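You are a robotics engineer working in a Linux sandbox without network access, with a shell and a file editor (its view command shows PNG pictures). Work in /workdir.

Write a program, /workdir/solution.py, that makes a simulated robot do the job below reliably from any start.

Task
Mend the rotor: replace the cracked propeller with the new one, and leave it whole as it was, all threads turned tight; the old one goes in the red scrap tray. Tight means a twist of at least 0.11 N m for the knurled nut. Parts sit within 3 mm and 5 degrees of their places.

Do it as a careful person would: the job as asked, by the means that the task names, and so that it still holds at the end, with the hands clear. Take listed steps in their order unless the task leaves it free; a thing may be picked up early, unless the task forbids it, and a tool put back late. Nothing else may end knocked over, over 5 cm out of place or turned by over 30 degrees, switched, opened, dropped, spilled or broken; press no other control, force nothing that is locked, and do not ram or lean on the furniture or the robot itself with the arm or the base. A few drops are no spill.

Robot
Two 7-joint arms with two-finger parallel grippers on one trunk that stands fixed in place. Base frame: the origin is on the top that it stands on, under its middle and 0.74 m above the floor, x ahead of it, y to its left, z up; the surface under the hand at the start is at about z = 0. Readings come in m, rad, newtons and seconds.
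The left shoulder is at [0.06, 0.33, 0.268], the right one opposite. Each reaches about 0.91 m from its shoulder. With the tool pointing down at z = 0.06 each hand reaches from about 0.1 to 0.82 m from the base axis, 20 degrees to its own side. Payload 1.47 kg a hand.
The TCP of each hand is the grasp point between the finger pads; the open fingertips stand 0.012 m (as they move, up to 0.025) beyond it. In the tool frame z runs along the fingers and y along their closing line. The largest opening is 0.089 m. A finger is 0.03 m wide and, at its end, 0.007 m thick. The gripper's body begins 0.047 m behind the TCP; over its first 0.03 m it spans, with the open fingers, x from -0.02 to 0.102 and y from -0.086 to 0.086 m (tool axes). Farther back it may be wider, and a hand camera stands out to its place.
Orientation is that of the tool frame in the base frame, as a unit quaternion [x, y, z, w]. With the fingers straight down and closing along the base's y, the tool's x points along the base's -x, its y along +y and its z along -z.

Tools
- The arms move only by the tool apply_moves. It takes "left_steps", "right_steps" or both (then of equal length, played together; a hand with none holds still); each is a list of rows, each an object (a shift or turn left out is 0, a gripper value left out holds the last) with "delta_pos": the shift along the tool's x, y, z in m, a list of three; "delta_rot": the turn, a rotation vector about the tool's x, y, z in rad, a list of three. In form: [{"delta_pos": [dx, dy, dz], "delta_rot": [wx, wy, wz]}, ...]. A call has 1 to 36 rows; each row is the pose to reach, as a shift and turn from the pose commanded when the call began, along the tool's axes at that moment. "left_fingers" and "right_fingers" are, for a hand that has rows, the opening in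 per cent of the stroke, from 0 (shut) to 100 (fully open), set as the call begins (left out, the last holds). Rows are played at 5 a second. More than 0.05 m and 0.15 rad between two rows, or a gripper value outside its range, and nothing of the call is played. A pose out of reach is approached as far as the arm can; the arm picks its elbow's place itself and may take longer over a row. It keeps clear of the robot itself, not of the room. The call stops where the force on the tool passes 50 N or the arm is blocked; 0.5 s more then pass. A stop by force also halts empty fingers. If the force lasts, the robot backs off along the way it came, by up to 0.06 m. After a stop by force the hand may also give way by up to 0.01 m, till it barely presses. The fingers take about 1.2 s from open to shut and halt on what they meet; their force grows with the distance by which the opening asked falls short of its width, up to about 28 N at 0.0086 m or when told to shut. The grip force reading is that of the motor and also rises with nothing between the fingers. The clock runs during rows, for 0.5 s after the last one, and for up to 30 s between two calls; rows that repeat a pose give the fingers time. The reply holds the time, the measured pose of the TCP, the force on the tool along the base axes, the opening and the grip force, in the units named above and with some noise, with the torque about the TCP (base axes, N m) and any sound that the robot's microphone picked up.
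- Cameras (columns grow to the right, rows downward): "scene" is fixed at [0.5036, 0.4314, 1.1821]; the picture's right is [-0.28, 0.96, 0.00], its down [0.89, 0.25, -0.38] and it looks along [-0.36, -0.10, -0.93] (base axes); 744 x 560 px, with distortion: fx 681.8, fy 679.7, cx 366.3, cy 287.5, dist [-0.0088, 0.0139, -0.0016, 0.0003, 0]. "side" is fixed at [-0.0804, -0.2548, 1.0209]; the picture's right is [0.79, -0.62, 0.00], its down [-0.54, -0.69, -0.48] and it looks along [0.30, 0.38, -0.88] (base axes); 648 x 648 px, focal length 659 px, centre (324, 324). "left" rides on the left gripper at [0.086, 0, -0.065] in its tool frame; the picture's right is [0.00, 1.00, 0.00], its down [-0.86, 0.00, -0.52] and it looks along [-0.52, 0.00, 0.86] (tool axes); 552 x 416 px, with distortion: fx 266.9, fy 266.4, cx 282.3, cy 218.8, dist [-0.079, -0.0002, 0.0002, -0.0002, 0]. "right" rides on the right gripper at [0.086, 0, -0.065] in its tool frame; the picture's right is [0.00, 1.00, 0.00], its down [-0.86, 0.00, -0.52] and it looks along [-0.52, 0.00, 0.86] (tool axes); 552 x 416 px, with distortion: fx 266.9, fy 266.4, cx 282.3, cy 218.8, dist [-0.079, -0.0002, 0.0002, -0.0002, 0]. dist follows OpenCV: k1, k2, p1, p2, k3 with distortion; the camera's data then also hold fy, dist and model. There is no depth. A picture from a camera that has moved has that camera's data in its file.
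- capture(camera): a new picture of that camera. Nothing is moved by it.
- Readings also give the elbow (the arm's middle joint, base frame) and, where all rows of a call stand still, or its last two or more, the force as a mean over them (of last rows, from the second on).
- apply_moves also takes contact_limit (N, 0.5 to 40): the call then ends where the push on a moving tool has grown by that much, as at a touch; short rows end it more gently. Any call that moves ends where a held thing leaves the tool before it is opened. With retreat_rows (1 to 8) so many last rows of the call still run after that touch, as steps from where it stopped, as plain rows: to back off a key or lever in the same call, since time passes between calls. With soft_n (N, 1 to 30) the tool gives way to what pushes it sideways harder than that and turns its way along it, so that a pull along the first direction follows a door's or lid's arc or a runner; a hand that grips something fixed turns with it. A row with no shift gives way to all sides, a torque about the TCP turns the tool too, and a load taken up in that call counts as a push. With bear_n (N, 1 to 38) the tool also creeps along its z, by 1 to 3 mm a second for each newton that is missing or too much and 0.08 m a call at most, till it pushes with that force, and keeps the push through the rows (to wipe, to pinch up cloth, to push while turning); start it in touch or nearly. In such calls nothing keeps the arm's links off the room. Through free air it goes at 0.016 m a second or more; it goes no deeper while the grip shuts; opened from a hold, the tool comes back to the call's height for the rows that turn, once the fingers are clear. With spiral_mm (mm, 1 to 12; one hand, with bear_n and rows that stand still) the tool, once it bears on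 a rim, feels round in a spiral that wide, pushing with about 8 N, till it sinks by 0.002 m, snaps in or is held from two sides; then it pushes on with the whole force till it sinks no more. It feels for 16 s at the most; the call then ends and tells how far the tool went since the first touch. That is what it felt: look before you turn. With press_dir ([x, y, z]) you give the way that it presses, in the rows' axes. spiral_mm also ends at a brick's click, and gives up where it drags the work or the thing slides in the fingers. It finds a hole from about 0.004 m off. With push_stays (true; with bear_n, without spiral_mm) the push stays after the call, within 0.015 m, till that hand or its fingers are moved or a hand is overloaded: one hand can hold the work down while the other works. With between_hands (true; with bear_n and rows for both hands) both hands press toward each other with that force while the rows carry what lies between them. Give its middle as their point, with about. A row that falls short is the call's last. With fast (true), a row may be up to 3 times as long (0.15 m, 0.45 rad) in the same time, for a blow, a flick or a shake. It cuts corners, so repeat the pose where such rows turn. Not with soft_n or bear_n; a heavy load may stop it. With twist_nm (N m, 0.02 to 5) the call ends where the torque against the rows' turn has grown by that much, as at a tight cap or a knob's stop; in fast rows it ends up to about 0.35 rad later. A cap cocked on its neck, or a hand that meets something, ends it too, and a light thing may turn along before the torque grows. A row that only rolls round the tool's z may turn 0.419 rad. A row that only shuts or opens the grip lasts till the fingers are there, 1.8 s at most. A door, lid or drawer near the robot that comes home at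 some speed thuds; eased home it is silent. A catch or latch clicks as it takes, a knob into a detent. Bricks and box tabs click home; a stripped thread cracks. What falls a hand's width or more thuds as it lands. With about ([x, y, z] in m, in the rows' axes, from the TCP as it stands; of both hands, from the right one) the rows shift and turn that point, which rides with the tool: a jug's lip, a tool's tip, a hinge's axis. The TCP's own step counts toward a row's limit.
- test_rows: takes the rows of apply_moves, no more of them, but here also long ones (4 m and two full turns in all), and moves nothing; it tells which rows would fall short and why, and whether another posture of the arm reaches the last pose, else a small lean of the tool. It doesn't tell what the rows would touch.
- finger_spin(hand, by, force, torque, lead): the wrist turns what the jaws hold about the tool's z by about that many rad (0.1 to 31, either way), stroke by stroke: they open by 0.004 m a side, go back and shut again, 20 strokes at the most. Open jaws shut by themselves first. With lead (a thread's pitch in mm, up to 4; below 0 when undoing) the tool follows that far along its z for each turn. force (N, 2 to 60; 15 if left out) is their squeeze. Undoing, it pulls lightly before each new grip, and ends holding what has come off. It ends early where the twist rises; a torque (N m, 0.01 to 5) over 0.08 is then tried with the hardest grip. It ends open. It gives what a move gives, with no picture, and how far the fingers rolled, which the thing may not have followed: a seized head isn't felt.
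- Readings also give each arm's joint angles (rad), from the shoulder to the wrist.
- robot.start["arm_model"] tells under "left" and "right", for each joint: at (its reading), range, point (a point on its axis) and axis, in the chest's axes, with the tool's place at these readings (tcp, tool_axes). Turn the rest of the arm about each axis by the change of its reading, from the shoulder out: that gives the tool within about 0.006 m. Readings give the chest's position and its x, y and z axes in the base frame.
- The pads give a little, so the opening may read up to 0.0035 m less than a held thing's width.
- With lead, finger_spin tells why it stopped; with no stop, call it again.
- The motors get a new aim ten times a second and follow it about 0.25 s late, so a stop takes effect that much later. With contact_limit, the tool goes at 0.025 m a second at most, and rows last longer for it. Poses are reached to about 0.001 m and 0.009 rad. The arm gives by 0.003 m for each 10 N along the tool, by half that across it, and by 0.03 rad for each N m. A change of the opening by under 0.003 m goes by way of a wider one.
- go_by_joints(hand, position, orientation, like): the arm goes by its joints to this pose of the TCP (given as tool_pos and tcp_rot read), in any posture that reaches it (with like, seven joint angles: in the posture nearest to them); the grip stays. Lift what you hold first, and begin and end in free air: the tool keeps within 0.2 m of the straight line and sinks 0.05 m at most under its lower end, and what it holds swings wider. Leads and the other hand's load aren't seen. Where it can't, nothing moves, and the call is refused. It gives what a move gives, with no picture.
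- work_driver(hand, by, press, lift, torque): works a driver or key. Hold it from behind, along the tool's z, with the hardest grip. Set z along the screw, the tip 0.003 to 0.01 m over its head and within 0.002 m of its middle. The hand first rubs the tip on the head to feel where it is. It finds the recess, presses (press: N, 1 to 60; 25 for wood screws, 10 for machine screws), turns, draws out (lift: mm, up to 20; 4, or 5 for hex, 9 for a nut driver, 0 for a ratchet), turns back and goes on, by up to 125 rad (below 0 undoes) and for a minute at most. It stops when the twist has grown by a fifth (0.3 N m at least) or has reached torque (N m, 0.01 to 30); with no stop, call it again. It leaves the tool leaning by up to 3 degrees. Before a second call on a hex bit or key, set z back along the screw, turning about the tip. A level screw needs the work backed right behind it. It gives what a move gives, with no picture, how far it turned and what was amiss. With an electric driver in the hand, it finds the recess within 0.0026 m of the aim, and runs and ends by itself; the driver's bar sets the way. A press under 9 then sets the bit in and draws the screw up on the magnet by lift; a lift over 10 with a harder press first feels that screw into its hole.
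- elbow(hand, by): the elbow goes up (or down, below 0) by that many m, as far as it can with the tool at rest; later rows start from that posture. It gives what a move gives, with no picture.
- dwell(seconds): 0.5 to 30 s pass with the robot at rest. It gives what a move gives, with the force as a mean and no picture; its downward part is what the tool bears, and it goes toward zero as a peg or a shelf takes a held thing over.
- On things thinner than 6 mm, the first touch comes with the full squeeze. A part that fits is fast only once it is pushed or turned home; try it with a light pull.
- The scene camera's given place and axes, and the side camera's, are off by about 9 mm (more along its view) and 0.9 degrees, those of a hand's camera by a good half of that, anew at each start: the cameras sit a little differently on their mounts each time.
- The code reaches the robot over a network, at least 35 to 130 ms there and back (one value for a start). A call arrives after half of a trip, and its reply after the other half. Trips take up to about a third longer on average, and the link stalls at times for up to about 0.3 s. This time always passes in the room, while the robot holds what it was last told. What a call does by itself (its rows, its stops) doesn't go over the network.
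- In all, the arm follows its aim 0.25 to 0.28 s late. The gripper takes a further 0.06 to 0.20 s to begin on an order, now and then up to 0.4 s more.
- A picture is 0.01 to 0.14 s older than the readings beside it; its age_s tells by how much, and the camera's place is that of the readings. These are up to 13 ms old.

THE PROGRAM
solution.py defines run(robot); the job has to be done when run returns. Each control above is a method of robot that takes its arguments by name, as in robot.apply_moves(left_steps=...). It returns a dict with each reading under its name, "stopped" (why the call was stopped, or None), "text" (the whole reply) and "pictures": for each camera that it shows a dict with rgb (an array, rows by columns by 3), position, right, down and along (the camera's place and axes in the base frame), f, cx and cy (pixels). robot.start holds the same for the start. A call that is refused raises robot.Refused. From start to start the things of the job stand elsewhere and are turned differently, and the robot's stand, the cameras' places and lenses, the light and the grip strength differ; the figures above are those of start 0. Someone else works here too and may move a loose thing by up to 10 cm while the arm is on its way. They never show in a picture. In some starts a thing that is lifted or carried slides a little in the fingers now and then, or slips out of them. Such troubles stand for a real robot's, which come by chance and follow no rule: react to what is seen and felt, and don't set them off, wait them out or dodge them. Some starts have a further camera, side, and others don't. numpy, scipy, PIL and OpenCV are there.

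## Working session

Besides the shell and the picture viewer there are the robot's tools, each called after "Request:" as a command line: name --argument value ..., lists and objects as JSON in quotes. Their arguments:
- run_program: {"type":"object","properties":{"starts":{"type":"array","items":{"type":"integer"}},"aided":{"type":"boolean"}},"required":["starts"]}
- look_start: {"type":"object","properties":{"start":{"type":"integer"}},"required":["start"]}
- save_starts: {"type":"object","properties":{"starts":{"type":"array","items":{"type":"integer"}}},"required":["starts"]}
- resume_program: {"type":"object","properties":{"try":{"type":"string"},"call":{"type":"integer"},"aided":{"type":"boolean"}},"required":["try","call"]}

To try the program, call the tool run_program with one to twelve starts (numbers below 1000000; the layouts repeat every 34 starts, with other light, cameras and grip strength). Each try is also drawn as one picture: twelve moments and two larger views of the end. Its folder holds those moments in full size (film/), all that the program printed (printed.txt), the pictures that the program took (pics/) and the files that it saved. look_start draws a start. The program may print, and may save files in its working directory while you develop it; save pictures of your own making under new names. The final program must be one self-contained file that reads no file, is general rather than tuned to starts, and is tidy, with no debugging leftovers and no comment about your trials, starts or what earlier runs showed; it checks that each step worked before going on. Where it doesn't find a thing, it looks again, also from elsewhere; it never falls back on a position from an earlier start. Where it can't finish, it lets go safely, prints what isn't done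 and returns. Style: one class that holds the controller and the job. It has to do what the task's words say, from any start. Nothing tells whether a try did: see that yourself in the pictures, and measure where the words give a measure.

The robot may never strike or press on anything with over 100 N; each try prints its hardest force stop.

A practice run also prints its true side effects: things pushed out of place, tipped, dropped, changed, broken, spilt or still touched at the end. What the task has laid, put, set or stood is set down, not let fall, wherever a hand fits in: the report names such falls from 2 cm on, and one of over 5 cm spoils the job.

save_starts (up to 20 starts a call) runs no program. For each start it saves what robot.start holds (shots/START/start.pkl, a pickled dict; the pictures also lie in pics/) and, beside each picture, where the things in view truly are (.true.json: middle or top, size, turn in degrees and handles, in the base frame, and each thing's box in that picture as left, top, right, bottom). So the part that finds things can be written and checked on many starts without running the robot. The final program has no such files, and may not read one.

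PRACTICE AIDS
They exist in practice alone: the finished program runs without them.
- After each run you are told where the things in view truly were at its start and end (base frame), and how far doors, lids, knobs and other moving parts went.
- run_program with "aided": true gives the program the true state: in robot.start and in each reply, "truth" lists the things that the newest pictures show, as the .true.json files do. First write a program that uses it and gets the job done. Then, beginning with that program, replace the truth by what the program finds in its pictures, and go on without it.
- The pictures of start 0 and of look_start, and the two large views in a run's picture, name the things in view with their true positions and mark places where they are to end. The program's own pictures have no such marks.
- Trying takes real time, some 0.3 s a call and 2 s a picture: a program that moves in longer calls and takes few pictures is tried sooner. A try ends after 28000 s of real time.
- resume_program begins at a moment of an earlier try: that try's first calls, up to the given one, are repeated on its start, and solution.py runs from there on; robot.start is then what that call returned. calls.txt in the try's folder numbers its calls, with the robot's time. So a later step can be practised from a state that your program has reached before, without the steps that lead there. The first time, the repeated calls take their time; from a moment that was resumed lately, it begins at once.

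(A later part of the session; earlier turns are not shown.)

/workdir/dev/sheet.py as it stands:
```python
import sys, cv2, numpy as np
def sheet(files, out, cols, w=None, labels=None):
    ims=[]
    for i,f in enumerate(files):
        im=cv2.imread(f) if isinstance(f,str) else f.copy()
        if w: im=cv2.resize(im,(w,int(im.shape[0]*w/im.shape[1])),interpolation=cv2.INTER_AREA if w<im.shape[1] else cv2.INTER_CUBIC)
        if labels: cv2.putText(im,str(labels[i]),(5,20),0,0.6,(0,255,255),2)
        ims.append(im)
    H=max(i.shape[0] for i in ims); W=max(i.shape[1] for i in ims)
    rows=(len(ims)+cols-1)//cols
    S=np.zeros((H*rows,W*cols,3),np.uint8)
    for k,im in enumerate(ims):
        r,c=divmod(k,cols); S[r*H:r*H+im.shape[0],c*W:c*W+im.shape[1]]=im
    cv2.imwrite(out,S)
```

Request:
run_program --starts '[0,7,9,10,15,23,26,27,29,30,33,6]' --aided true

```text
start 0: the program ran to its end; ended at 35 s after 24 calls; force stops 0; side effects: none; picture: runs/031_start0/film.png
truly, at the start (base frame, m): new propeller middle [0.201, -0.092, 0.007], turned 48.0 degrees; spinner middle [0.195, 0.25, 0.091], turned -90.0 degrees; cracked propeller middle [0.195, 0.25, 0.049], turned -90.0 degrees; red scrap tray top [0.154, 0.679, 0.004], turned -88.0 degrees; rotor leaflet middle [0.468, 0.302, 0.133], turned -70.0 degrees
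truly, at the end (base frame, m): new propeller middle [0.201, -0.092, 0.007], turned 48.0 degrees; spinner middle [0.195, 0.25, 0.091], turned -90.0 degrees; cracked propeller middle [0.195, 0.25, 0.049], turned -90.0 degrees; red scrap tray top [0.154, 0.679, 0.004], turned -88.0 degrees; rotor leaflet middle [0.468, 0.302, 0.133], turned -70.0 degrees
apply_moves left 1.0 [0.3602, 0.4281, 0.4193] [-0.726, -0.52, 0.271, 1.95, 0.134, 1.693, 2.669] []
go_by_joints left 4.8 [0.2154, 0.8634, 0.4136] [0.499, -0.6, -1.6, 1.499, 0.0, 1.3, 0.0] []
apply_moves right 6.2 [0.4626, 0.0063, 0.3301] [0.539, 0.164, 0.175, 1.552, -0.028, 1.431, -2.334] []
apply_moves right 9.7 [0.4624, 0.0068, 0.3296] [0.607, 0.162, 0.098, 1.553, -0.012, 1.429, -0.792] []
apply_moves right 13.2 [0.4626, 0.0064, 0.3296] [0.679, 0.159, 0.019, 1.557, 0.0, 1.424, 0.801] []
apply_moves right 16.8 [0.4624, 0.0065, 0.3299] [0.749, 0.157, -0.058, 1.559, 0.007, 1.422, 2.344] []
apply_moves right 20.4 [0.4626, 0.0065, 0.3306] [0.641, 0.159, 0.063, 1.555, -0.007, 1.428, 0.703] []
apply_moves right 23.4 [0.1948, 0.2501, 0.2987] [1.166, 0.436, 0.244, 1.274, -0.103, 1.442, 1.403] []
apply_moves right 26.1 [0.1947, 0.2502, 0.1702] [1.276, 0.473, 0.082, 1.576, -0.042, 1.094, 2.47] []
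apply_moves right 28.9 [0.195, 0.25, 0.2204] [1.14, 0.443, 0.258, 1.491, -0.119, 1.22, 1.417] []
apply_moves right 31.6 [0.195, 0.2499, 0.1694] [1.005, 0.508, 0.424, 1.573, -0.229, 1.112, 0.384] []
apply_moves right 34.3 [0.195, 0.2499, 0.1602] [1.145, 0.494, 0.243, 1.585, -0.127, 1.082, 1.421] []

start 7: the program ran to its end; ended at 35 s after 24 calls; force stops 0; side effects: none; picture: runs/031_start7/film.png
truly, at the start (base frame, m): new propeller middle [0.13, -0.583, 0.007], turned 78.0 degrees; clamp plate middle [0.195, -0.15, 0.059], turned -90.0 degrees; spinner middle [0.195, -0.15, 0.091], turned -90.0 degrees; cracked propeller middle [0.195, -0.15, 0.049], turned -90.0 degrees; red scrap tray top [0.217, 0.252, 0.004], turned -99.0 degrees; rotor leaflet middle [0.506, -0.175, 0.133], turned -98.0 degrees; notepad middle [0.59, -0.72, 0.004], turned -96.0 degrees
truly, at the end (base frame, m): new propeller middle [0.13, -0.583, 0.007], turned 78.0 degrees; spinner middle [0.195, -0.15, 0.091], turned -90.0 degrees; cracked propeller middle [0.195, -0.15, 0.049], turned -90.0 degrees; red scrap tray top [0.217, 0.252, 0.004], turned -99.0 degrees; rotor leaflet middle [0.506, -0.175, 0.133], turned -98.0 degrees; scrap tray middle [0.217, 0.252, 0.015], turned -99.0 degrees
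apply_moves left 0.9 [0.3171, -0.0522, 0.4198] [0.787, -0.01, 0.188, 1.499, 0.002, 1.653, -2.164] []
apply_moves left 3.5 [0.2572, 0.1971, 0.5804] [0.543, -0.396, 0.028, 1.319, 0.01, 2.218, -1.524] []
apply_moves right 5.3 [0.394, -0.5043, 0.3296] [-1.056, -0.4, 0.468, 2.094, 0.178, 1.407, 2.185] []
apply_moves right 8.8 [0.3947, -0.5052, 0.3303] [-0.766, -0.356, 0.234, 2.093, 0.082, 1.396, 0.723] []
apply_moves right 12.4 [0.3941, -0.5051, 0.3292] [-0.531, -0.346, 0.04, 2.098, 0.014, 1.389, -0.812] []
apply_moves right 16.0 [0.3944, -0.5051, 0.3302] [-0.319, -0.349, -0.134, 2.093, -0.045, 1.393, -2.304] []
apply_moves right 20.1 [0.3933, -0.5048, 0.3294] [-0.604, -0.347, 0.101, 2.096, 0.035, 1.393, -0.515] []
apply_moves right 23.3 [0.196, -0.151, 0.2984] [-0.25, -1.257, 0.592, 2.482, 0.578, 1.813, 0.11] []
apply_moves right 26.1 [0.1961, -0.1493, 0.1712] [-0.379, -1.655, 0.915, 2.779, 0.974, 1.869, 1.023] []
apply_moves right 28.9 [0.1945, -0.1497, 0.2196] [-0.227, -1.389, 0.745, 2.697, 0.742, 1.723, 0.077] []
apply_moves right 31.6 [0.1956, -0.15, 0.1699] [0.052, -1.197, 0.763, 2.845, 0.709, 1.419, -0.84] []
apply_moves right 34.4 [0.1953, -0.1503, 0.1609] [-0.145, -1.398, 0.895, 2.834, 0.878, 1.595, 0.094] []

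start 9: the program ran to its end; ended at 33 s after 24 calls; force stops 0; side effects: none; picture: runs/031_start9/film.png
truly, at the start (base frame, m): new propeller middle [0.401, -0.539, 0.007], turned -13.0 degrees; spinner middle [0.315, -0.251, 0.091], turned -45.0 degrees; cracked propeller middle [0.315, -0.251, 0.049], turned -45.0 degrees; red scrap tray top [0.16, 0.061, 0.004], turned -46.0 degrees; rotor leaflet middle [0.573, -0.139, 0.133], turned -45.0 degrees; scrap tray middle [0.16, 0.061, 0.015], turned -46.0 degrees
truly, at the end (base frame, m): new propeller middle [0.401, -0.539, 0.007], turned -13.0 degrees; spinner middle [0.315, -0.251, 0.091], turned -45.0 degrees; cracked propeller middle [0.315, -0.251, 0.049], turned -45.0 degrees; red scrap tray top [0.16, 0.061, 0.004], turned -46.0 degrees; rotor leaflet middle [0.573, -0.139, 0.133], turned -45.0 degrees; scrap tray middle [0.16, 0.061, 0.015], turned -46.0 degrees
apply_moves left 1.4 [0.3833, -0.0768, 0.4205] [0.733, 0.223, 0.208, 1.21, -0.045, 1.71, -2.213] []
apply_moves left 4.2 [0.2575, 0.1955, 0.5801] [0.508, -0.396, 0.045, 1.319, 0.024, 2.217, -1.534] []
apply_moves right 6.1 [0.4047, -0.4264, 0.3302] [-0.855, -0.469, 0.457, 2.145, 0.204, 1.426, 2.149] []
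apply_moves right 9.5 [0.4044, -0.4271, 0.3299] [-0.538, -0.424, 0.209, 2.15, 0.087, 1.405, 0.714] []
apply_moves right 13.0 [0.404, -0.4266, 0.3292] [-0.274, -0.412, 0.0, 2.152, 0.0, 1.401, -0.801] []
apply_moves right 16.5 [0.4041, -0.4266, 0.3299] [0.016, -0.426, -0.232, 2.15, -0.096, 1.407, -2.257] []
apply_moves right 19.7 [0.4049, -0.4264, 0.3297] [-0.232, -0.41, -0.033, 2.15, -0.012, 1.401, -1.045] []
apply_moves right 21.7 [0.3144, -0.2501, 0.2994] [-0.077, -0.777, 0.265, 2.454, 0.187, 1.447, -0.695] []
apply_moves right 24.4 [0.3148, -0.2511, 0.1707] [-0.314, -0.794, 0.581, 2.77, 0.454, 1.121, 0.222] []
apply_moves right 27.1 [0.3152, -0.2513, 0.2199] [-0.068, -0.768, 0.311, 2.674, 0.23, 1.218, -0.705] []
apply_moves right 29.7 [0.315, -0.2509, 0.1698] [0.187, -0.672, 0.112, 2.791, 0.08, 1.026, -1.651] []
apply_moves right 32.4 [0.3153, -0.2508, 0.1599] [-0.047, -0.686, 0.347, 2.803, 0.257, 1.014, -0.702] []

start 10: the program ran to its end; ended at 34 s after 24 calls; force stops 0; side effects: none; picture: runs/031_start10/film.png
truly, at the start (base frame, m): new propeller middle [0.197, 0.189, 0.007], turned -12.0 degrees; spinner middle [0.245, 0.3, 0.091], turned -90.0 degrees; cracked propeller middle [0.245, 0.3, 0.049], turned -90.0 degrees; red scrap tray top [0.315, 0.738, 0.004], turned -109.0 degrees; rotor leaflet middle [0.548, 0.239, 0.133], turned -100.0 degrees
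truly, at the end (base frame, m): new propeller middle [0.197, 0.189, 0.007], turned -12.0 degrees; spinner middle [0.245, 0.3, 0.091], turned -90.0 degrees; cracked propeller middle [0.245, 0.3, 0.049], turned -90.0 degrees; red scrap tray top [0.315, 0.738, 0.004], turned -109.0 degrees; rotor leaflet middle [0.548, 0.239, 0.133], turned -100.0 degrees; scrap tray middle [0.315, 0.738, 0.015], turned -109.0 degrees
apply_moves left 0.8 [0.2995, 0.4261, 0.4199] [-0.876, -0.716, 0.269, 2.059, 0.18, 1.775, 2.508] []
go_by_joints left 4.4 [0.2157, 0.863, 0.4132] [0.499, -0.6, -1.6, 1.501, 0.0, 1.302, -0.002] []
apply_moves right 5.8 [0.3917, 0.0044, 0.3977] [0.719, 0.005, 0.072, 1.546, 0.0, 1.59, -2.351] []
apply_moves right 9.4 [0.3916, 0.0046, 0.3974] [0.7, 0.007, 0.091, 1.545, -0.002, 1.592, -0.799] []
apply_moves right 12.9 [0.3914, 0.0041, 0.3977] [0.682, 0.005, 0.106, 1.545, 0.002, 1.593, 0.803] []
apply_moves right 16.4 [0.3918, 0.0043, 0.398] [0.667, 0.003, 0.122, 1.546, 0.0, 1.59, 2.349] []
apply_moves right 20.1 [0.3916, 0.0049, 0.398] [0.646, 0.009, 0.145, 1.543, 0.0, 1.593, 0.792] []
apply_moves right 22.9 [0.2441, 0.2996, 0.3005] [1.203, 0.822, 0.229, 0.639, -0.166, 1.693, 1.342] []
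apply_moves right 25.7 [0.2451, 0.2997, 0.1699] [1.248, 0.717, 0.058, 1.183, -0.038, 1.246, 2.403] []
apply_moves right 28.4 [0.2449, 0.3004, 0.2203] [1.147, 0.712, 0.241, 1.065, -0.162, 1.379, 1.361] []
apply_moves right 31.2 [0.2447, 0.2993, 0.17] [1.028, 0.749, 0.417, 1.187, -0.295, 1.262, 0.333] []
apply_moves right 33.9 [0.2453, 0.3003, 0.1599] [1.145, 0.731, 0.22, 1.203, -0.155, 1.223, 1.363] []

start 15: the program ran to its end; ended at 34 s after 24 calls; force stops 0; side effects: none; picture: runs/031_start15/film.png
truly, at the start (base frame, m): new propeller middle [0.262, -0.096, 0.007], turned -173.0 degrees; spinner middle [0.195, 0.3, 0.091], turned -90.0 degrees; cracked propeller middle [0.195, 0.3, 0.049], turned -90.0 degrees; red scrap tray top [0.252, 0.675, 0.004], turned -84.0 degrees; scrap tray middle [0.252, 0.675, 0.015], turned -84.0 degrees; rotor leaflet middle [0.527, 0.294, 0.133], turned -102.0 degrees
truly, at the end (base frame, m): new propeller middle [0.262, -0.096, 0.007], turned -173.0 degrees; spinner middle [0.195, 0.3, 0.091], turned -90.0 degrees; cracked propeller middle [0.195, 0.3, 0.049], turned -90.0 degrees; red scrap tray top [0.252, 0.675, 0.004], turned -84.0 degrees; rotor leaflet middle [0.527, 0.294, 0.133], turned -102.0 degrees; scrap tray middle [0.252, 0.675, 0.015], turned -84.0 degrees
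apply_moves left 1.0 [0.1879, 0.7095, 0.4194] [-1.197, -0.218, -0.04, 1.721, -0.009, 1.639, 1.904] []
go_by_joints left 3.9 [0.216, 0.8636, 0.4131] [0.497, -0.6, -1.6, 1.504, 0.002, 1.295, -0.002] []
apply_moves right 5.3 [0.3885, 0.0502, 0.3574] [0.785, 0.091, 0.079, 1.562, -0.007, 1.489, -2.342] []
apply_moves right 8.9 [0.3887, 0.0501, 0.3576] [0.81, 0.093, 0.052, 1.559, -0.005, 1.492, -0.801] []
apply_moves right 12.5 [0.388, 0.051, 0.3575] [0.838, 0.093, 0.023, 1.559, 0.0, 1.491, 0.801] []
apply_moves right 16.0 [0.3886, 0.0499, 0.3583] [0.864, 0.089, -0.007, 1.562, 0.002, 1.489, 2.346] []
apply_moves right 19.5 [0.3884, 0.0501, 0.3575] [0.794, 0.093, 0.068, 1.559, -0.005, 1.492, 0.862] []
apply_moves right 22.4 [0.1946, 0.2993, 0.2994] [1.293, 0.695, 0.134, 0.853, -0.084, 1.599, 1.395] []
apply_moves right 25.1 [0.1955, 0.3001, 0.1693] [1.386, 0.663, -0.04, 1.274, 0.024, 1.208, 2.445] []
apply_moves right 27.9 [0.1946, 0.3003, 0.2198] [1.265, 0.646, 0.152, 1.164, -0.094, 1.337, 1.41] []
apply_moves right 30.7 [0.1932, 0.2992, 0.1703] [1.136, 0.677, 0.337, 1.285, -0.223, 1.216, 0.379] []
apply_moves right 33.4 [0.1943, 0.3001, 0.1598] [1.26, 0.67, 0.147, 1.297, -0.094, 1.182, 1.41] []

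start 23: the program ran to its end; ended at 34 s after 24 calls; force stops 0; side effects: none; picture: runs/031_start23/film.png
truly, at the start (base frame, m): new propeller middle [0.189, -0.141, 0.007], turned 95.0 degrees; clamp plate middle [0.195, 0.3, 0.059], turned -90.0 degrees; spinner middle [0.195, 0.3, 0.091], turned -90.0 degrees; cracked propeller middle [0.195, 0.3, 0.049], turned -90.0 degrees; red scrap tray top [0.234, 0.686, 0.004], turned -79.0 degrees; scrap tray middle [0.234, 0.686, 0.015], turned -79.0 degrees
truly, at the end (base frame, m): new propeller middle [0.189, -0.141, 0.007], turned 95.0 degrees; clamp plate middle [0.195, 0.3, 0.059], turned -90.0 degrees; spinner middle [0.195, 0.3, 0.091], turned -90.0 degrees; cracked propeller middle [0.195, 0.3, 0.049], turned -90.0 degrees; red scrap tray top [0.234, 0.686, 0.004], turned -79.0 degrees; rotor leaflet middle [0.503, 0.41, 0.133], turned -80.0 degrees; scrap tray middle [0.234, 0.686, 0.015], turned -79.0 degrees
apply_moves left 1.3 [0.186, 0.7117, 0.4208] [-1.222, -0.211, -0.026, 1.71, -0.005, 1.642, 1.895] []
go_by_joints left 4.2 [0.2157, 0.8631, 0.4139] [0.506, -0.599, -1.607, 1.494, 0.003, 1.307, -0.002] []
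apply_moves right 5.7 [0.3153, 0.0589, 0.3984] [0.904, -0.016, 0.086, 1.569, 0.002, 1.588, -2.353] []
apply_moves right 9.3 [0.3153, 0.0586, 0.3981] [0.867, -0.014, 0.122, 1.569, 0.0, 1.588, -0.805] []
apply_moves right 12.8 [0.3149, 0.0583, 0.3979] [0.831, -0.016, 0.157, 1.571, 0.005, 1.588, 0.794] []
apply_moves right 16.4 [0.3149, 0.0584, 0.3973] [0.796, -0.021, 0.19, 1.58, 0.005, 1.58, 2.344] []
apply_moves right 19.7 [0.3148, 0.0584, 0.3977] [0.787, -0.017, 0.199, 1.573, 0.007, 1.588, 0.986] []
apply_moves right 22.4 [0.1953, 0.2989, 0.3006] [1.243, 0.698, 0.234, 0.853, -0.147, 1.602, 1.421] []
apply_moves right 25.2 [0.195, 0.2987, 0.1694] [1.321, 0.658, 0.056, 1.283, -0.033, 1.206, 2.477] []
apply_moves right 27.9 [0.1953, 0.2999, 0.2212] [1.206, 0.649, 0.243, 1.166, -0.15, 1.34, 1.435] []
apply_moves right 30.7 [0.1951, 0.3005, 0.1706] [1.084, 0.7, 0.419, 1.267, -0.284, 1.232, 0.407] []
apply_moves right 33.4 [0.1942, 0.3, 0.1606] [1.208, 0.677, 0.223, 1.292, -0.147, 1.19, 1.436] []

start 26: the program ran to its end; ended at 32 s after 24 calls; force stops 0; side effects: none; picture: runs/031_start26/film.png
truly, at the start (base frame, m): new propeller middle [0.217, -0.156, 0.007], turned 2.0 degrees; spinner middle [0.245, 0.3, 0.091], turned -90.0 degrees; cracked propeller middle [0.245, 0.3, 0.049], turned -90.0 degrees; red scrap tray top [0.267, 0.721, 0.004], turned -85.0 degrees; rotor leaflet middle [0.58, 0.302, 0.133], turned -105.0 degrees
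truly, at the end (base frame, m): new propeller middle [0.217, -0.156, 0.007], turned 2.0 degrees; spinner middle [0.245, 0.3, 0.091], turned -90.0 degrees; cracked propeller middle [0.245, 0.3, 0.049], turned -90.0 degrees; red scrap tray top [0.267, 0.721, 0.004], turned -85.0 degrees; rotor leaflet middle [0.58, 0.302, 0.133], turned -105.0 degrees; scrap tray middle [0.267, 0.721, 0.015], turned -85.0 degrees
apply_moves left 0.8 [0.3139, 0.3397, 0.42] [1.168, -0.955, -0.532, 2.028, -0.463, 1.955, -2.489] []
go_by_joints left 4.3 [0.2157, 0.8628, 0.4143] [0.496, -0.593, -1.6, 1.503, 0.009, 1.299, -0.002] []
apply_moves right 5.6 [0.3845, 0.0713, 0.3393] [0.794, 0.133, 0.105, 1.562, -0.014, 1.447, -2.342] []
apply_moves right 9.1 [0.3847, 0.0712, 0.3388] [0.84, 0.134, 0.056, 1.56, -0.007, 1.449, -0.794] []
apply_moves right 12.5 [0.3852, 0.0713, 0.3394] [0.888, 0.136, 0.002, 1.559, 0.002, 1.45, 0.798] []
apply_moves right 15.9 [0.3851, 0.0712, 0.339] [0.937, 0.131, -0.052, 1.566, 0.009, 1.443, 2.339] []
apply_moves right 19.3 [0.3845, 0.0713, 0.339] [0.848, 0.134, 0.047, 1.56, -0.005, 1.449, 0.897] []
apply_moves right 21.6 [0.2443, 0.2997, 0.2999] [1.257, 0.808, 0.075, 0.654, -0.052, 1.681, 1.306] []
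apply_moves right 24.3 [0.2449, 0.3003, 0.1703] [1.346, 0.714, -0.094, 1.19, 0.065, 1.237, 2.353] []
apply_moves right 26.9 [0.2447, 0.2999, 0.2203] [1.229, 0.705, 0.098, 1.063, -0.065, 1.377, 1.312] []
apply_moves right 29.6 [0.245, 0.3001, 0.1701] [1.11, 0.731, 0.283, 1.185, -0.201, 1.251, 0.286] []
apply_moves right 32.2 [0.2445, 0.3, 0.1609] [1.225, 0.723, 0.094, 1.204, -0.066, 1.218, 1.318] []

start 27: the program ran to its end; ended at 36 s after 24 calls; force stops 0; side effects: none; picture: runs/031_start27/film.png
truly, at the start (base frame, m): new propeller middle [0.262, -0.384, 0.007], turned -71.0 degrees; spinner middle [0.195, -0.15, 0.091], turned -90.0 degrees; cracked propeller middle [0.195, -0.15, 0.049], turned -90.0 degrees; red scrap tray top [0.223, 0.24, 0.004], turned -102.0 degrees; rotor leaflet middle [0.494, -0.251, 0.133], turned -86.0 degrees
truly, at the end (base frame, m): new propeller middle [0.262, -0.384, 0.007], turned -71.0 degrees; spinner middle [0.195, -0.15, 0.091], turned -90.0 degrees; cracked propeller middle [0.195, -0.15, 0.049], turned -90.0 degrees; red scrap tray top [0.223, 0.24, 0.004], turned -102.0 degrees; rotor leaflet middle [0.494, -0.251, 0.133], turned -86.0 degrees; scrap tray middle [0.223, 0.24, 0.015], turned -102.0 degrees
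apply_moves left 1.1 [0.3192, -0.0286, 0.4189] [0.588, -0.08, 0.333, 1.576, 0.026, 1.642, -2.218] []
apply_moves left 3.8 [0.2589, 0.1954, 0.5793] [0.349, -0.4, 0.127, 1.321, 0.065, 2.217, -1.597] []
apply_moves right 6.0 [0.3599, -0.3859, 0.3367] [-0.709, -0.646, 0.367, 2.255, 0.218, 1.503, 2.105] []
apply_moves right 9.6 [0.3605, -0.3853, 0.3368] [-0.321, -0.592, 0.101, 2.258, 0.056, 1.473, 0.74] []
apply_moves right 13.2 [0.3601, -0.3857, 0.3362] [0.061, -0.602, -0.175, 2.262, -0.099, 1.475, -0.689] []
apply_moves right 16.8 [0.3602, -0.3854, 0.3366] [0.447, -0.672, -0.436, 2.251, -0.265, 1.518, -2.056] []
apply_moves right 21.4 [0.3599, -0.3862, 0.3361] [-0.094, -0.592, -0.065, 2.262, -0.037, 1.471, -0.141] []
apply_moves right 24.1 [0.1936, -0.1502, 0.3015] [0.131, -1.066, 0.457, 2.506, 0.398, 1.648, 0.4] []
apply_moves right 27.0 [0.1938, -0.1503, 0.1717] [-0.061, -1.309, 0.824, 2.826, 0.785, 1.531, 1.272] []
apply_moves right 29.8 [0.195, -0.1503, 0.2203] [0.148, -1.127, 0.576, 2.738, 0.52, 1.471, 0.367] []
apply_moves right 32.6 [0.1936, -0.1499, 0.17] [0.454, -0.97, 0.454, 2.883, 0.396, 1.208, -0.522] []
apply_moves right 35.6 [0.1961, -0.1501, 0.1599] [0.206, -1.084, 0.684, 2.883, 0.62, 1.286, 0.375] []

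start 29: the program ran to its end; ended at 33 s after 24 calls; force stops 0; side effects: none; picture: runs/031_start29/film.png
truly, at the start (base frame, m): new propeller middle [0.347, 0.176, 0.007], turned -86.0 degrees; spinner middle [0.245, 0.3, 0.091], turned -90.0 degrees; cracked propeller middle [0.245, 0.3, 0.049], turned -90.0 degrees; red scrap tray top [0.186, 0.706, 0.004], turned -86.0 degrees; rotor leaflet middle [0.546, 0.316, 0.133], turned -100.0 degrees
truly, at the end (base frame, m): new propeller middle [0.347, 0.176, 0.007], turned -86.0 degrees; spinner middle [0.245, 0.3, 0.091], turned -90.0 degrees; cracked propeller middle [0.245, 0.3, 0.049], turned -90.0 degrees; red scrap tray top [0.186, 0.706, 0.004], turned -86.0 degrees; rotor leaflet middle [0.546, 0.316, 0.133], turned -100.0 degrees; scrap tray middle [0.186, 0.706, 0.015], turned -86.0 degrees
apply_moves left 0.8 [0.3856, 0.4582, 0.4206] [-0.791, -0.407, 0.302, 1.861, 0.119, 1.669, 2.641] []
go_by_joints left 4.5 [0.2157, 0.8634, 0.4133] [0.494, -0.604, -1.593, 1.506, -0.002, 1.293, 0.0] []
apply_moves right 5.8 [0.3913, 0.0192, 0.3878] [0.723, 0.033, 0.093, 1.543, -0.003, 1.564, -2.346] []
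apply_moves right 9.2 [0.3916, 0.0195, 0.3882] [0.721, 0.037, 0.094, 1.538, -0.003, 1.569, -0.799] []
apply_moves right 12.7 [0.3899, 0.0185, 0.3872] [0.719, 0.03, 0.096, 1.55, -0.002, 1.564, 0.799] []
apply_moves right 16.1 [0.3917, 0.0193, 0.3882] [0.717, 0.033, 0.096, 1.543, -0.003, 1.564, 2.353] []
apply_moves right 19.4 [0.3921, 0.0182, 0.3882] [0.679, 0.035, 0.133, 1.541, -0.002, 1.566, 0.815] []
apply_moves right 22.1 [0.2483, 0.302, 0.3006] [1.22, 0.859, 0.188, 0.571, -0.141, 1.719, 1.326] []
apply_moves right 24.8 [0.2452, 0.3009, 0.1692] [1.271, 0.721, 0.023, 1.178, -0.016, 1.244, 2.393] []
apply_moves right 27.4 [0.2456, 0.3008, 0.2191] [1.164, 0.717, 0.209, 1.054, -0.14, 1.382, 1.347] []
apply_moves right 30.1 [0.2447, 0.299, 0.1705] [1.04, 0.74, 0.389, 1.194, -0.269, 1.255, 0.321] []
apply_moves right 32.8 [0.2449, 0.3, 0.1598] [1.161, 0.728, 0.192, 1.208, -0.133, 1.22, 1.351] []

start 30: the program ran to its end; ended at 34 s after 24 calls; force stops 0; side effects: none; picture: runs/031_start30/film.png
truly, at the start (base frame, m): new propeller middle [0.322, -0.032, 0.007], turned 174.0 degrees; spinner middle [0.195, 0.25, 0.091], turned -90.0 degrees; cracked propeller middle [0.195, 0.25, 0.049], turned -90.0 degrees; red scrap tray top [0.154, 0.667, 0.004], turned -97.0 degrees; rotor leaflet middle [0.447, 0.37, 0.133], turned -85.0 degrees
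truly, at the end (base frame, m): new propeller middle [0.322, -0.032, 0.007], turned 174.0 degrees; spinner middle [0.195, 0.25, 0.091], turned -90.0 degrees; cracked propeller middle [0.195, 0.25, 0.049], turned -90.0 degrees; red scrap tray top [0.154, 0.667, 0.004], turned -97.0 degrees; rotor leaflet middle [0.447, 0.37, 0.133], turned -85.0 degrees; scrap tray middle [0.154, 0.667, 0.015], turned -97.0 degrees
apply_moves left 1.1 [0.3957, 0.5342, 0.42] [-0.956, -0.258, 0.333, 1.74, 0.084, 1.648, 2.515] []
go_by_joints left 4.7 [0.2157, 0.8634, 0.4134] [0.504, -0.606, -1.602, 1.496, -0.002, 1.304, 0.002] []
apply_moves right 6.0 [0.3915, 0.0098, 0.3867] [0.714, 0.009, 0.084, 1.574, -0.002, 1.557, -2.353] []
apply_moves right 9.6 [0.3915, 0.0098, 0.3868] [0.7, 0.012, 0.099, 1.571, -0.003, 1.562, -0.799] []
apply_moves right 13.1 [0.3918, 0.0095, 0.3865] [0.684, 0.012, 0.112, 1.571, 0.0, 1.56, 0.798] []
apply_moves right 16.6 [0.3916, 0.0095, 0.3865] [0.672, 0.007, 0.126, 1.576, 0.0, 1.555, 2.351] []
apply_moves right 20.2 [0.3919, 0.0095, 0.3865] [0.648, 0.012, 0.15, 1.571, 0.0, 1.56, 0.799] []
apply_moves right 23.1 [0.1946, 0.2503, 0.3007] [1.121, 0.447, 0.311, 1.258, -0.131, 1.457, 1.419] []
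apply_moves right 25.8 [0.1958, 0.249, 0.1699] [1.227, 0.473, 0.141, 1.578, -0.072, 1.096, 2.487] []
apply_moves right 28.5 [0.1955, 0.25, 0.2198] [1.096, 0.456, 0.316, 1.478, -0.147, 1.234, 1.433] []
apply_moves right 31.2 [0.1951, 0.2495, 0.1706] [0.958, 0.515, 0.482, 1.574, -0.257, 1.115, 0.401] []
apply_moves right 34.0 [0.1948, 0.2495, 0.1601] [1.105, 0.496, 0.295, 1.593, -0.157, 1.077, 1.44] []

start 33: the program ran to its end; ended at 35 s after 24 calls; force stops 0; side effects: none; picture: runs/031_start33/film.png
truly, at the start (base frame, m): new propeller middle [0.294, 0.077, 0.007], turned -90.0 degrees; spinner middle [0.195, 0.25, 0.091], turned -90.0 degrees; cracked propeller middle [0.195, 0.25, 0.049], turned -90.0 degrees; red scrap tray top [0.235, 0.648, 0.004], turned -88.0 degrees; rotor leaflet middle [0.48, 0.385, 0.133], turned -106.0 degrees; scrap tray middle [0.235, 0.648, 0.015], turned -88.0 degrees
truly, at the end (base frame, m): new propeller middle [0.294, 0.077, 0.007], turned -90.0 degrees; spinner middle [0.195, 0.25, 0.091], turned -90.0 degrees; cracked propeller middle [0.195, 0.25, 0.049], turned -90.0 degrees; red scrap tray top [0.235, 0.648, 0.004], turned -88.0 degrees; rotor leaflet middle [0.48, 0.385, 0.133], turned -106.0 degrees; scrap tray middle [0.235, 0.648, 0.015], turned -88.0 degrees
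apply_moves left 1.1 [0.3836, 0.4716, 0.4212] [-1.117, -0.443, 0.501, 1.845, 0.209, 1.688, 2.508] []
go_by_joints left 4.7 [0.2162, 0.8636, 0.414] [0.504, -0.6, -1.606, 1.496, 0.005, 1.304, -0.005] []
apply_moves right 6.1 [0.3897, 0.0363, 0.3571] [0.756, 0.056, 0.086, 1.606, -0.005, 1.48, -2.346] []
apply_moves right 9.8 [0.3899, 0.0362, 0.3575] [0.764, 0.058, 0.077, 1.6, -0.005, 1.485, -0.798] []
apply_moves right 13.4 [0.3902, 0.0367, 0.357] [0.775, 0.059, 0.063, 1.6, -0.002, 1.482, 0.798] []
apply_moves right 17.0 [0.3902, 0.036, 0.3565] [0.787, 0.052, 0.052, 1.611, -0.003, 1.475, 2.351] []
apply_moves right 20.6 [0.3899, 0.0356, 0.3569] [0.735, 0.056, 0.105, 1.606, -0.002, 1.482, 0.84] []
apply_moves right 23.2 [0.1955, 0.2511, 0.3025] [1.189, 0.443, 0.213, 1.248, -0.089, 1.459, 1.393] []
apply_moves right 26.1 [0.1957, 0.2508, 0.1697] [1.299, 0.475, 0.054, 1.573, -0.031, 1.096, 2.463] []
apply_moves right 28.9 [0.1942, 0.25, 0.2202] [1.161, 0.44, 0.232, 1.492, -0.105, 1.216, 1.408] []
apply_moves right 31.7 [0.1952, 0.2498, 0.1697] [1.025, 0.501, 0.398, 1.574, -0.213, 1.108, 0.377] []
apply_moves right 34.5 [0.1947, 0.2494, 0.1597] [1.164, 0.49, 0.22, 1.59, -0.115, 1.077, 1.414] []

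start 6: the program ran to its end; ended at 33 s after 24 calls; force stops 0; side effects: none; picture: runs/031_start6/film.png
truly, at the start (base frame, m): new propeller middle [0.202, -0.089, 0.007], turned -111.0 degrees; spinner middle [0.245, 0.3, 0.091], turned -90.0 degrees; cracked propeller middle [0.245, 0.3, 0.049], turned -90.0 degrees; red scrap tray top [0.168, 0.695, 0.004], turned -92.0 degrees; rotor leaflet middle [0.487, 0.366, 0.133], turned -78.0 degrees; scrap tray middle [0.168, 0.695, 0.015], turned -92.0 degrees
truly, at the end (base frame, m): new propeller middle [0.202, -0.089, 0.007], turned -111.0 degrees; spinner middle [0.245, 0.3, 0.091], turned -90.0 degrees; cracked propeller middle [0.245, 0.3, 0.049], turned -90.0 degrees; red scrap tray top [0.168, 0.695, 0.004], turned -92.0 degrees; rotor leaflet middle [0.487, 0.366, 0.133], turned -78.0 degrees; scrap tray middle [0.168, 0.695, 0.015], turned -92.0 degrees
apply_moves left 1.2 [0.4177, 0.4884, 0.4165] [-1.007, -0.291, 0.473, 1.759, 0.131, 1.641, 2.599] []
go_by_joints left 4.9 [0.2157, 0.8632, 0.4133] [0.501, -0.6, -1.602, 1.499, 0.003, 1.3, -0.002] []
apply_moves right 6.2 [0.3865, 0.0656, 0.337] [0.785, 0.12, 0.105, 1.585, -0.012, 1.436, -2.339] []
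apply_moves right 9.7 [0.3863, 0.0658, 0.3371] [0.826, 0.12, 0.061, 1.583, -0.009, 1.438, -0.794] []
apply_moves right 13.1 [0.3869, 0.066, 0.3368] [0.867, 0.122, 0.014, 1.581, -0.002, 1.438, 0.799] []
apply_moves right 16.6 [0.3857, 0.0665, 0.337] [0.911, 0.12, -0.031, 1.585, 0.003, 1.436, 2.347] []
apply_moves right 19.9 [0.3873, 0.0655, 0.3373] [0.826, 0.122, 0.059, 1.581, -0.007, 1.438, 0.881] []
apply_moves right 22.4 [0.244, 0.2999, 0.3005] [1.25, 0.815, 0.099, 0.642, -0.073, 1.688, 1.307] []
apply_moves right 25.0 [0.2454, 0.3013, 0.1676] [1.328, 0.724, -0.068, 1.178, 0.047, 1.241, 2.36] []
apply_moves right 27.7 [0.2439, 0.2997, 0.2195] [1.215, 0.702, 0.122, 1.072, -0.08, 1.372, 1.325] []
apply_moves right 30.4 [0.2435, 0.3015, 0.1703] [1.098, 0.738, 0.305, 1.178, -0.215, 1.257, 0.293] []
apply_moves right 33.0 [0.2441, 0.3002, 0.1599] [1.211, 0.723, 0.117, 1.206, -0.079, 1.216, 1.328] []
```

```bash
cd /workdir; for d in runs/031*; do echo $d; grep -v "\[\]$" $d/printed.txt | cut -c1-330; done; cat runs/031_start9/printed.txt; ls runs/031_start9/pics; cat runs/031_start9/pics/00[1-9]_right.json | head -50
```

```text
runs/031_start0
runs/031_start10
runs/031_start15
runs/031_start23
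runs/031_start26
runs/031_start27
runs/031_start29
runs/031_start30
runs/031_start33
runs/031_start6
runs/031_start7
runs/031_start9
apply_moves left 1.4 [0.3833, -0.0768, 0.4205] [0.733, 0.223, 0.208, 1.21, -0.045, 1.71, -2.213] []
apply_moves left 4.2 [0.2575, 0.1955, 0.5801] [0.508, -0.396, 0.045, 1.319, 0.024, 2.217, -1.534] []
apply_moves right 6.1 [0.4047, -0.4264, 0.3302] [-0.855, -0.469, 0.457, 2.145, 0.204, 1.426, 2.149] []
apply_moves right 9.5 [0.4044, -0.4271, 0.3299] [-0.538, -0.424, 0.209, 2.15, 0.087, 1.405, 0.714] []
apply_moves right 13.0 [0.404, -0.4266, 0.3292] [-0.274, -0.412, 0.0, 2.152, 0.0, 1.401, -0.801] []
apply_moves right 16.5 [0.4041, -0.4266, 0.3299] [0.016, -0.426, -0.232, 2.15, -0.096, 1.407, -2.257] []
apply_moves right 19.7 [0.4049, -0.4264, 0.3297] [-0.232, -0.41, -0.033, 2.15, -0.012, 1.401, -1.045] []
apply_moves right 21.7 [0.3144, -0.2501, 0.2994] [-0.077, -0.777, 0.265, 2.454, 0.187, 1.447, -0.695] []
apply_moves right 24.4 [0.3148, -0.2511, 0.1707] [-0.314, -0.794, 0.581, 2.77, 0.454, 1.121, 0.222] []
apply_moves right 27.1 [0.3152, -0.2513, 0.2199] [-0.068, -0.768, 0.311, 2.674, 0.23, 1.218, -0.705] []
apply_moves right 29.7 [0.315, -0.2509, 0.1698] [0.187, -0.672, 0.112, 2.791, 0.08, 1.026, -1.651] []
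apply_moves right 32.4 [0.3153, -0.2508, 0.1599] [-0.047, -0.686, 0.347, 2.803, 0.257, 1.014, -0.702] []
000_left.json
000_left.png
000_right.json
000_right.png
000_scene.json
000_scene.png
000_side.json
000_side.png
003_scene.json
003_scene.png
005_right.json
005_right.png
008_right.json
008_right.png
010_right.json
010_right.png
013_right.json
013_right.png
014_scene.json
014_scene.png
018_right.json
018_right.png
020_right.json
020_right.png
023_right.json
023_right.png
025_right.json
025_right.png
028_right.json
028_right.png
029_scene.json
029_scene.png
{"position": [0.3292, -0.4701, 0.3956], "right": [-0.4976, 0.8673, -0.0012], "down": [0.7415, 0.4261, 0.5182], "along": [0.45, 0.257, -0.8553], "f": 266.9, "cx": 282.3, "cy": 218.8, "fy": 266.4, "dist": [-0.079, -0.0002, 0.0002, -0.0002, 0], "model": "radial", "age_s": 0.032}{"position": [0.4449, -0.5037, 0.3955], "right": [-0.8795, -0.476, -0.0021], "down": [-0.4086, 0.7528, 0.5161], "along": [-0.244, 0.4547, -0.8565], "f": 266.9, "cx": 282.3, "cy": 218.8, "fy": 266.4, "dist": [-0.079, -0.0002, 0.0002, -0.0002, 0], "model": "radial", "age_s": 0.036}
```

```bash
cd /workdir/dev; python3 -c "
from sheet import *
import glob,os
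fs=[]
for n in (6,9): fs+=[f for f in sorted(glob.glob(f'../runs/031_start{n}/pics/*.png')) if '/000_' not in f]
sheet(fs,'/tmp/a.png',4,490,[os.path.basename(f)[:-4] for f in fs])"
```

```text
(no output)
```

View /tmp/a.png

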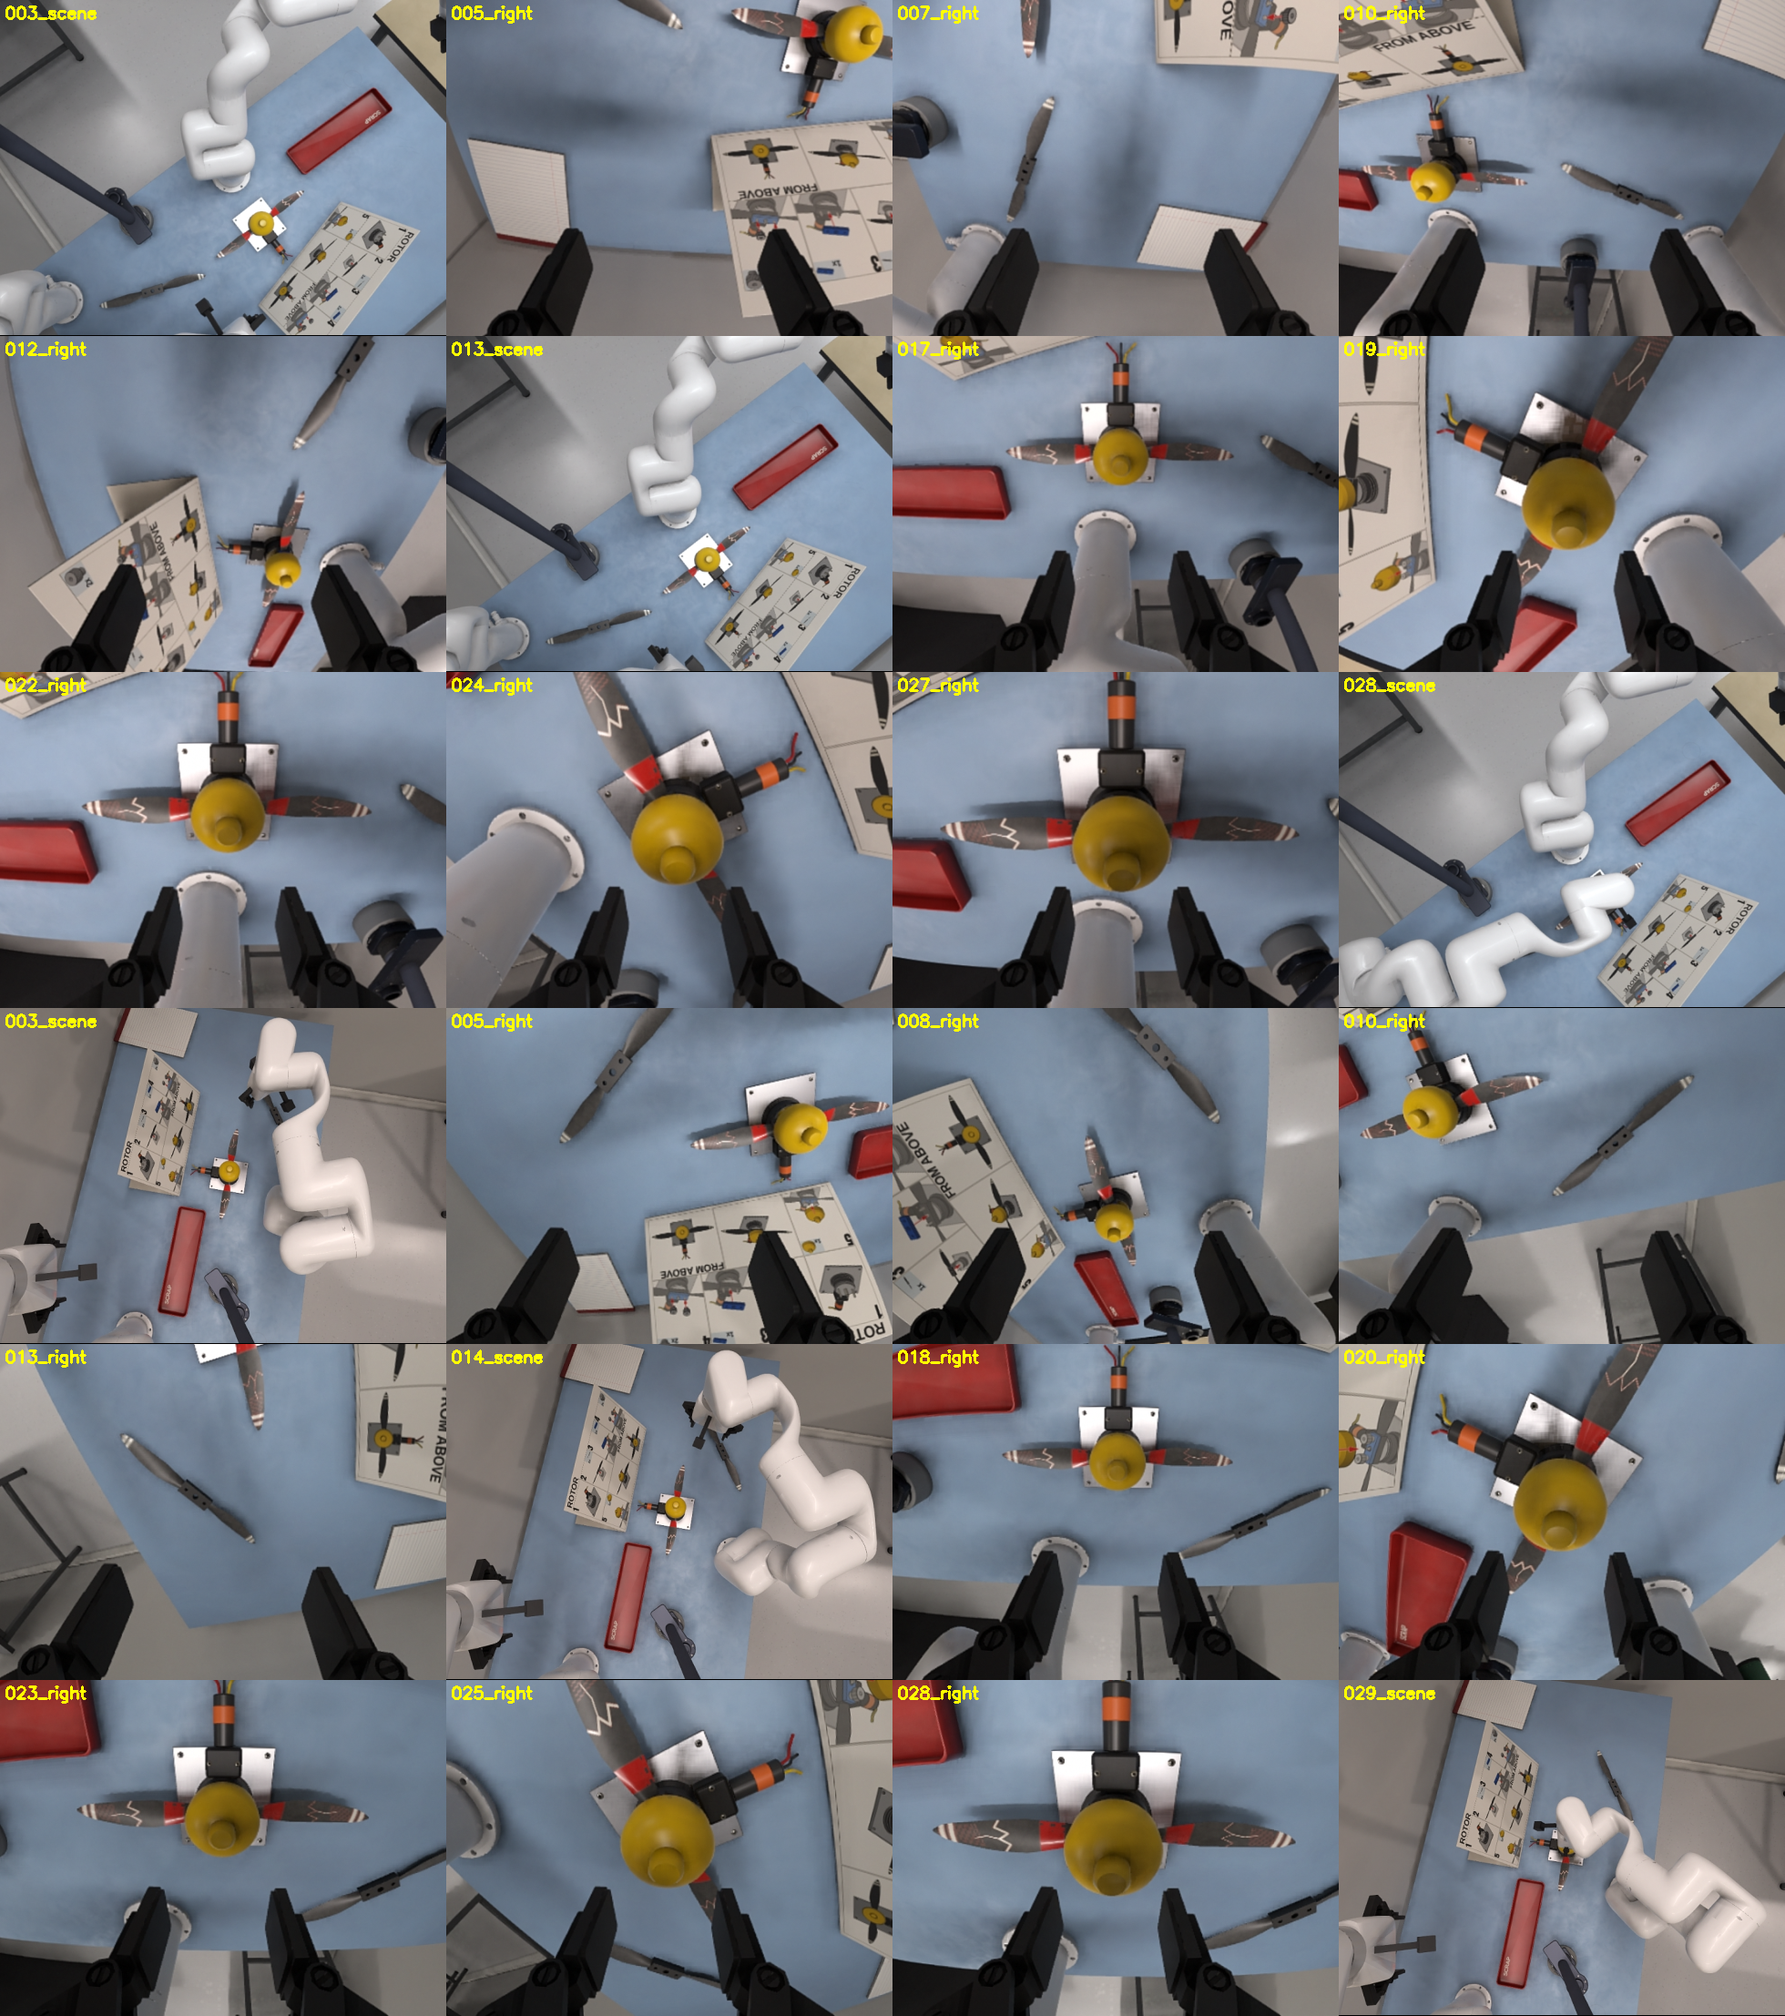

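```bash
cd /workdir; sed -i "s/^        print(name,h,r.get('t').*/        if ex: print(name,h,r.get('t'),ex)/" dev/s1.py; cp dev/s1.py solution.py
```

```text
(no output)
```

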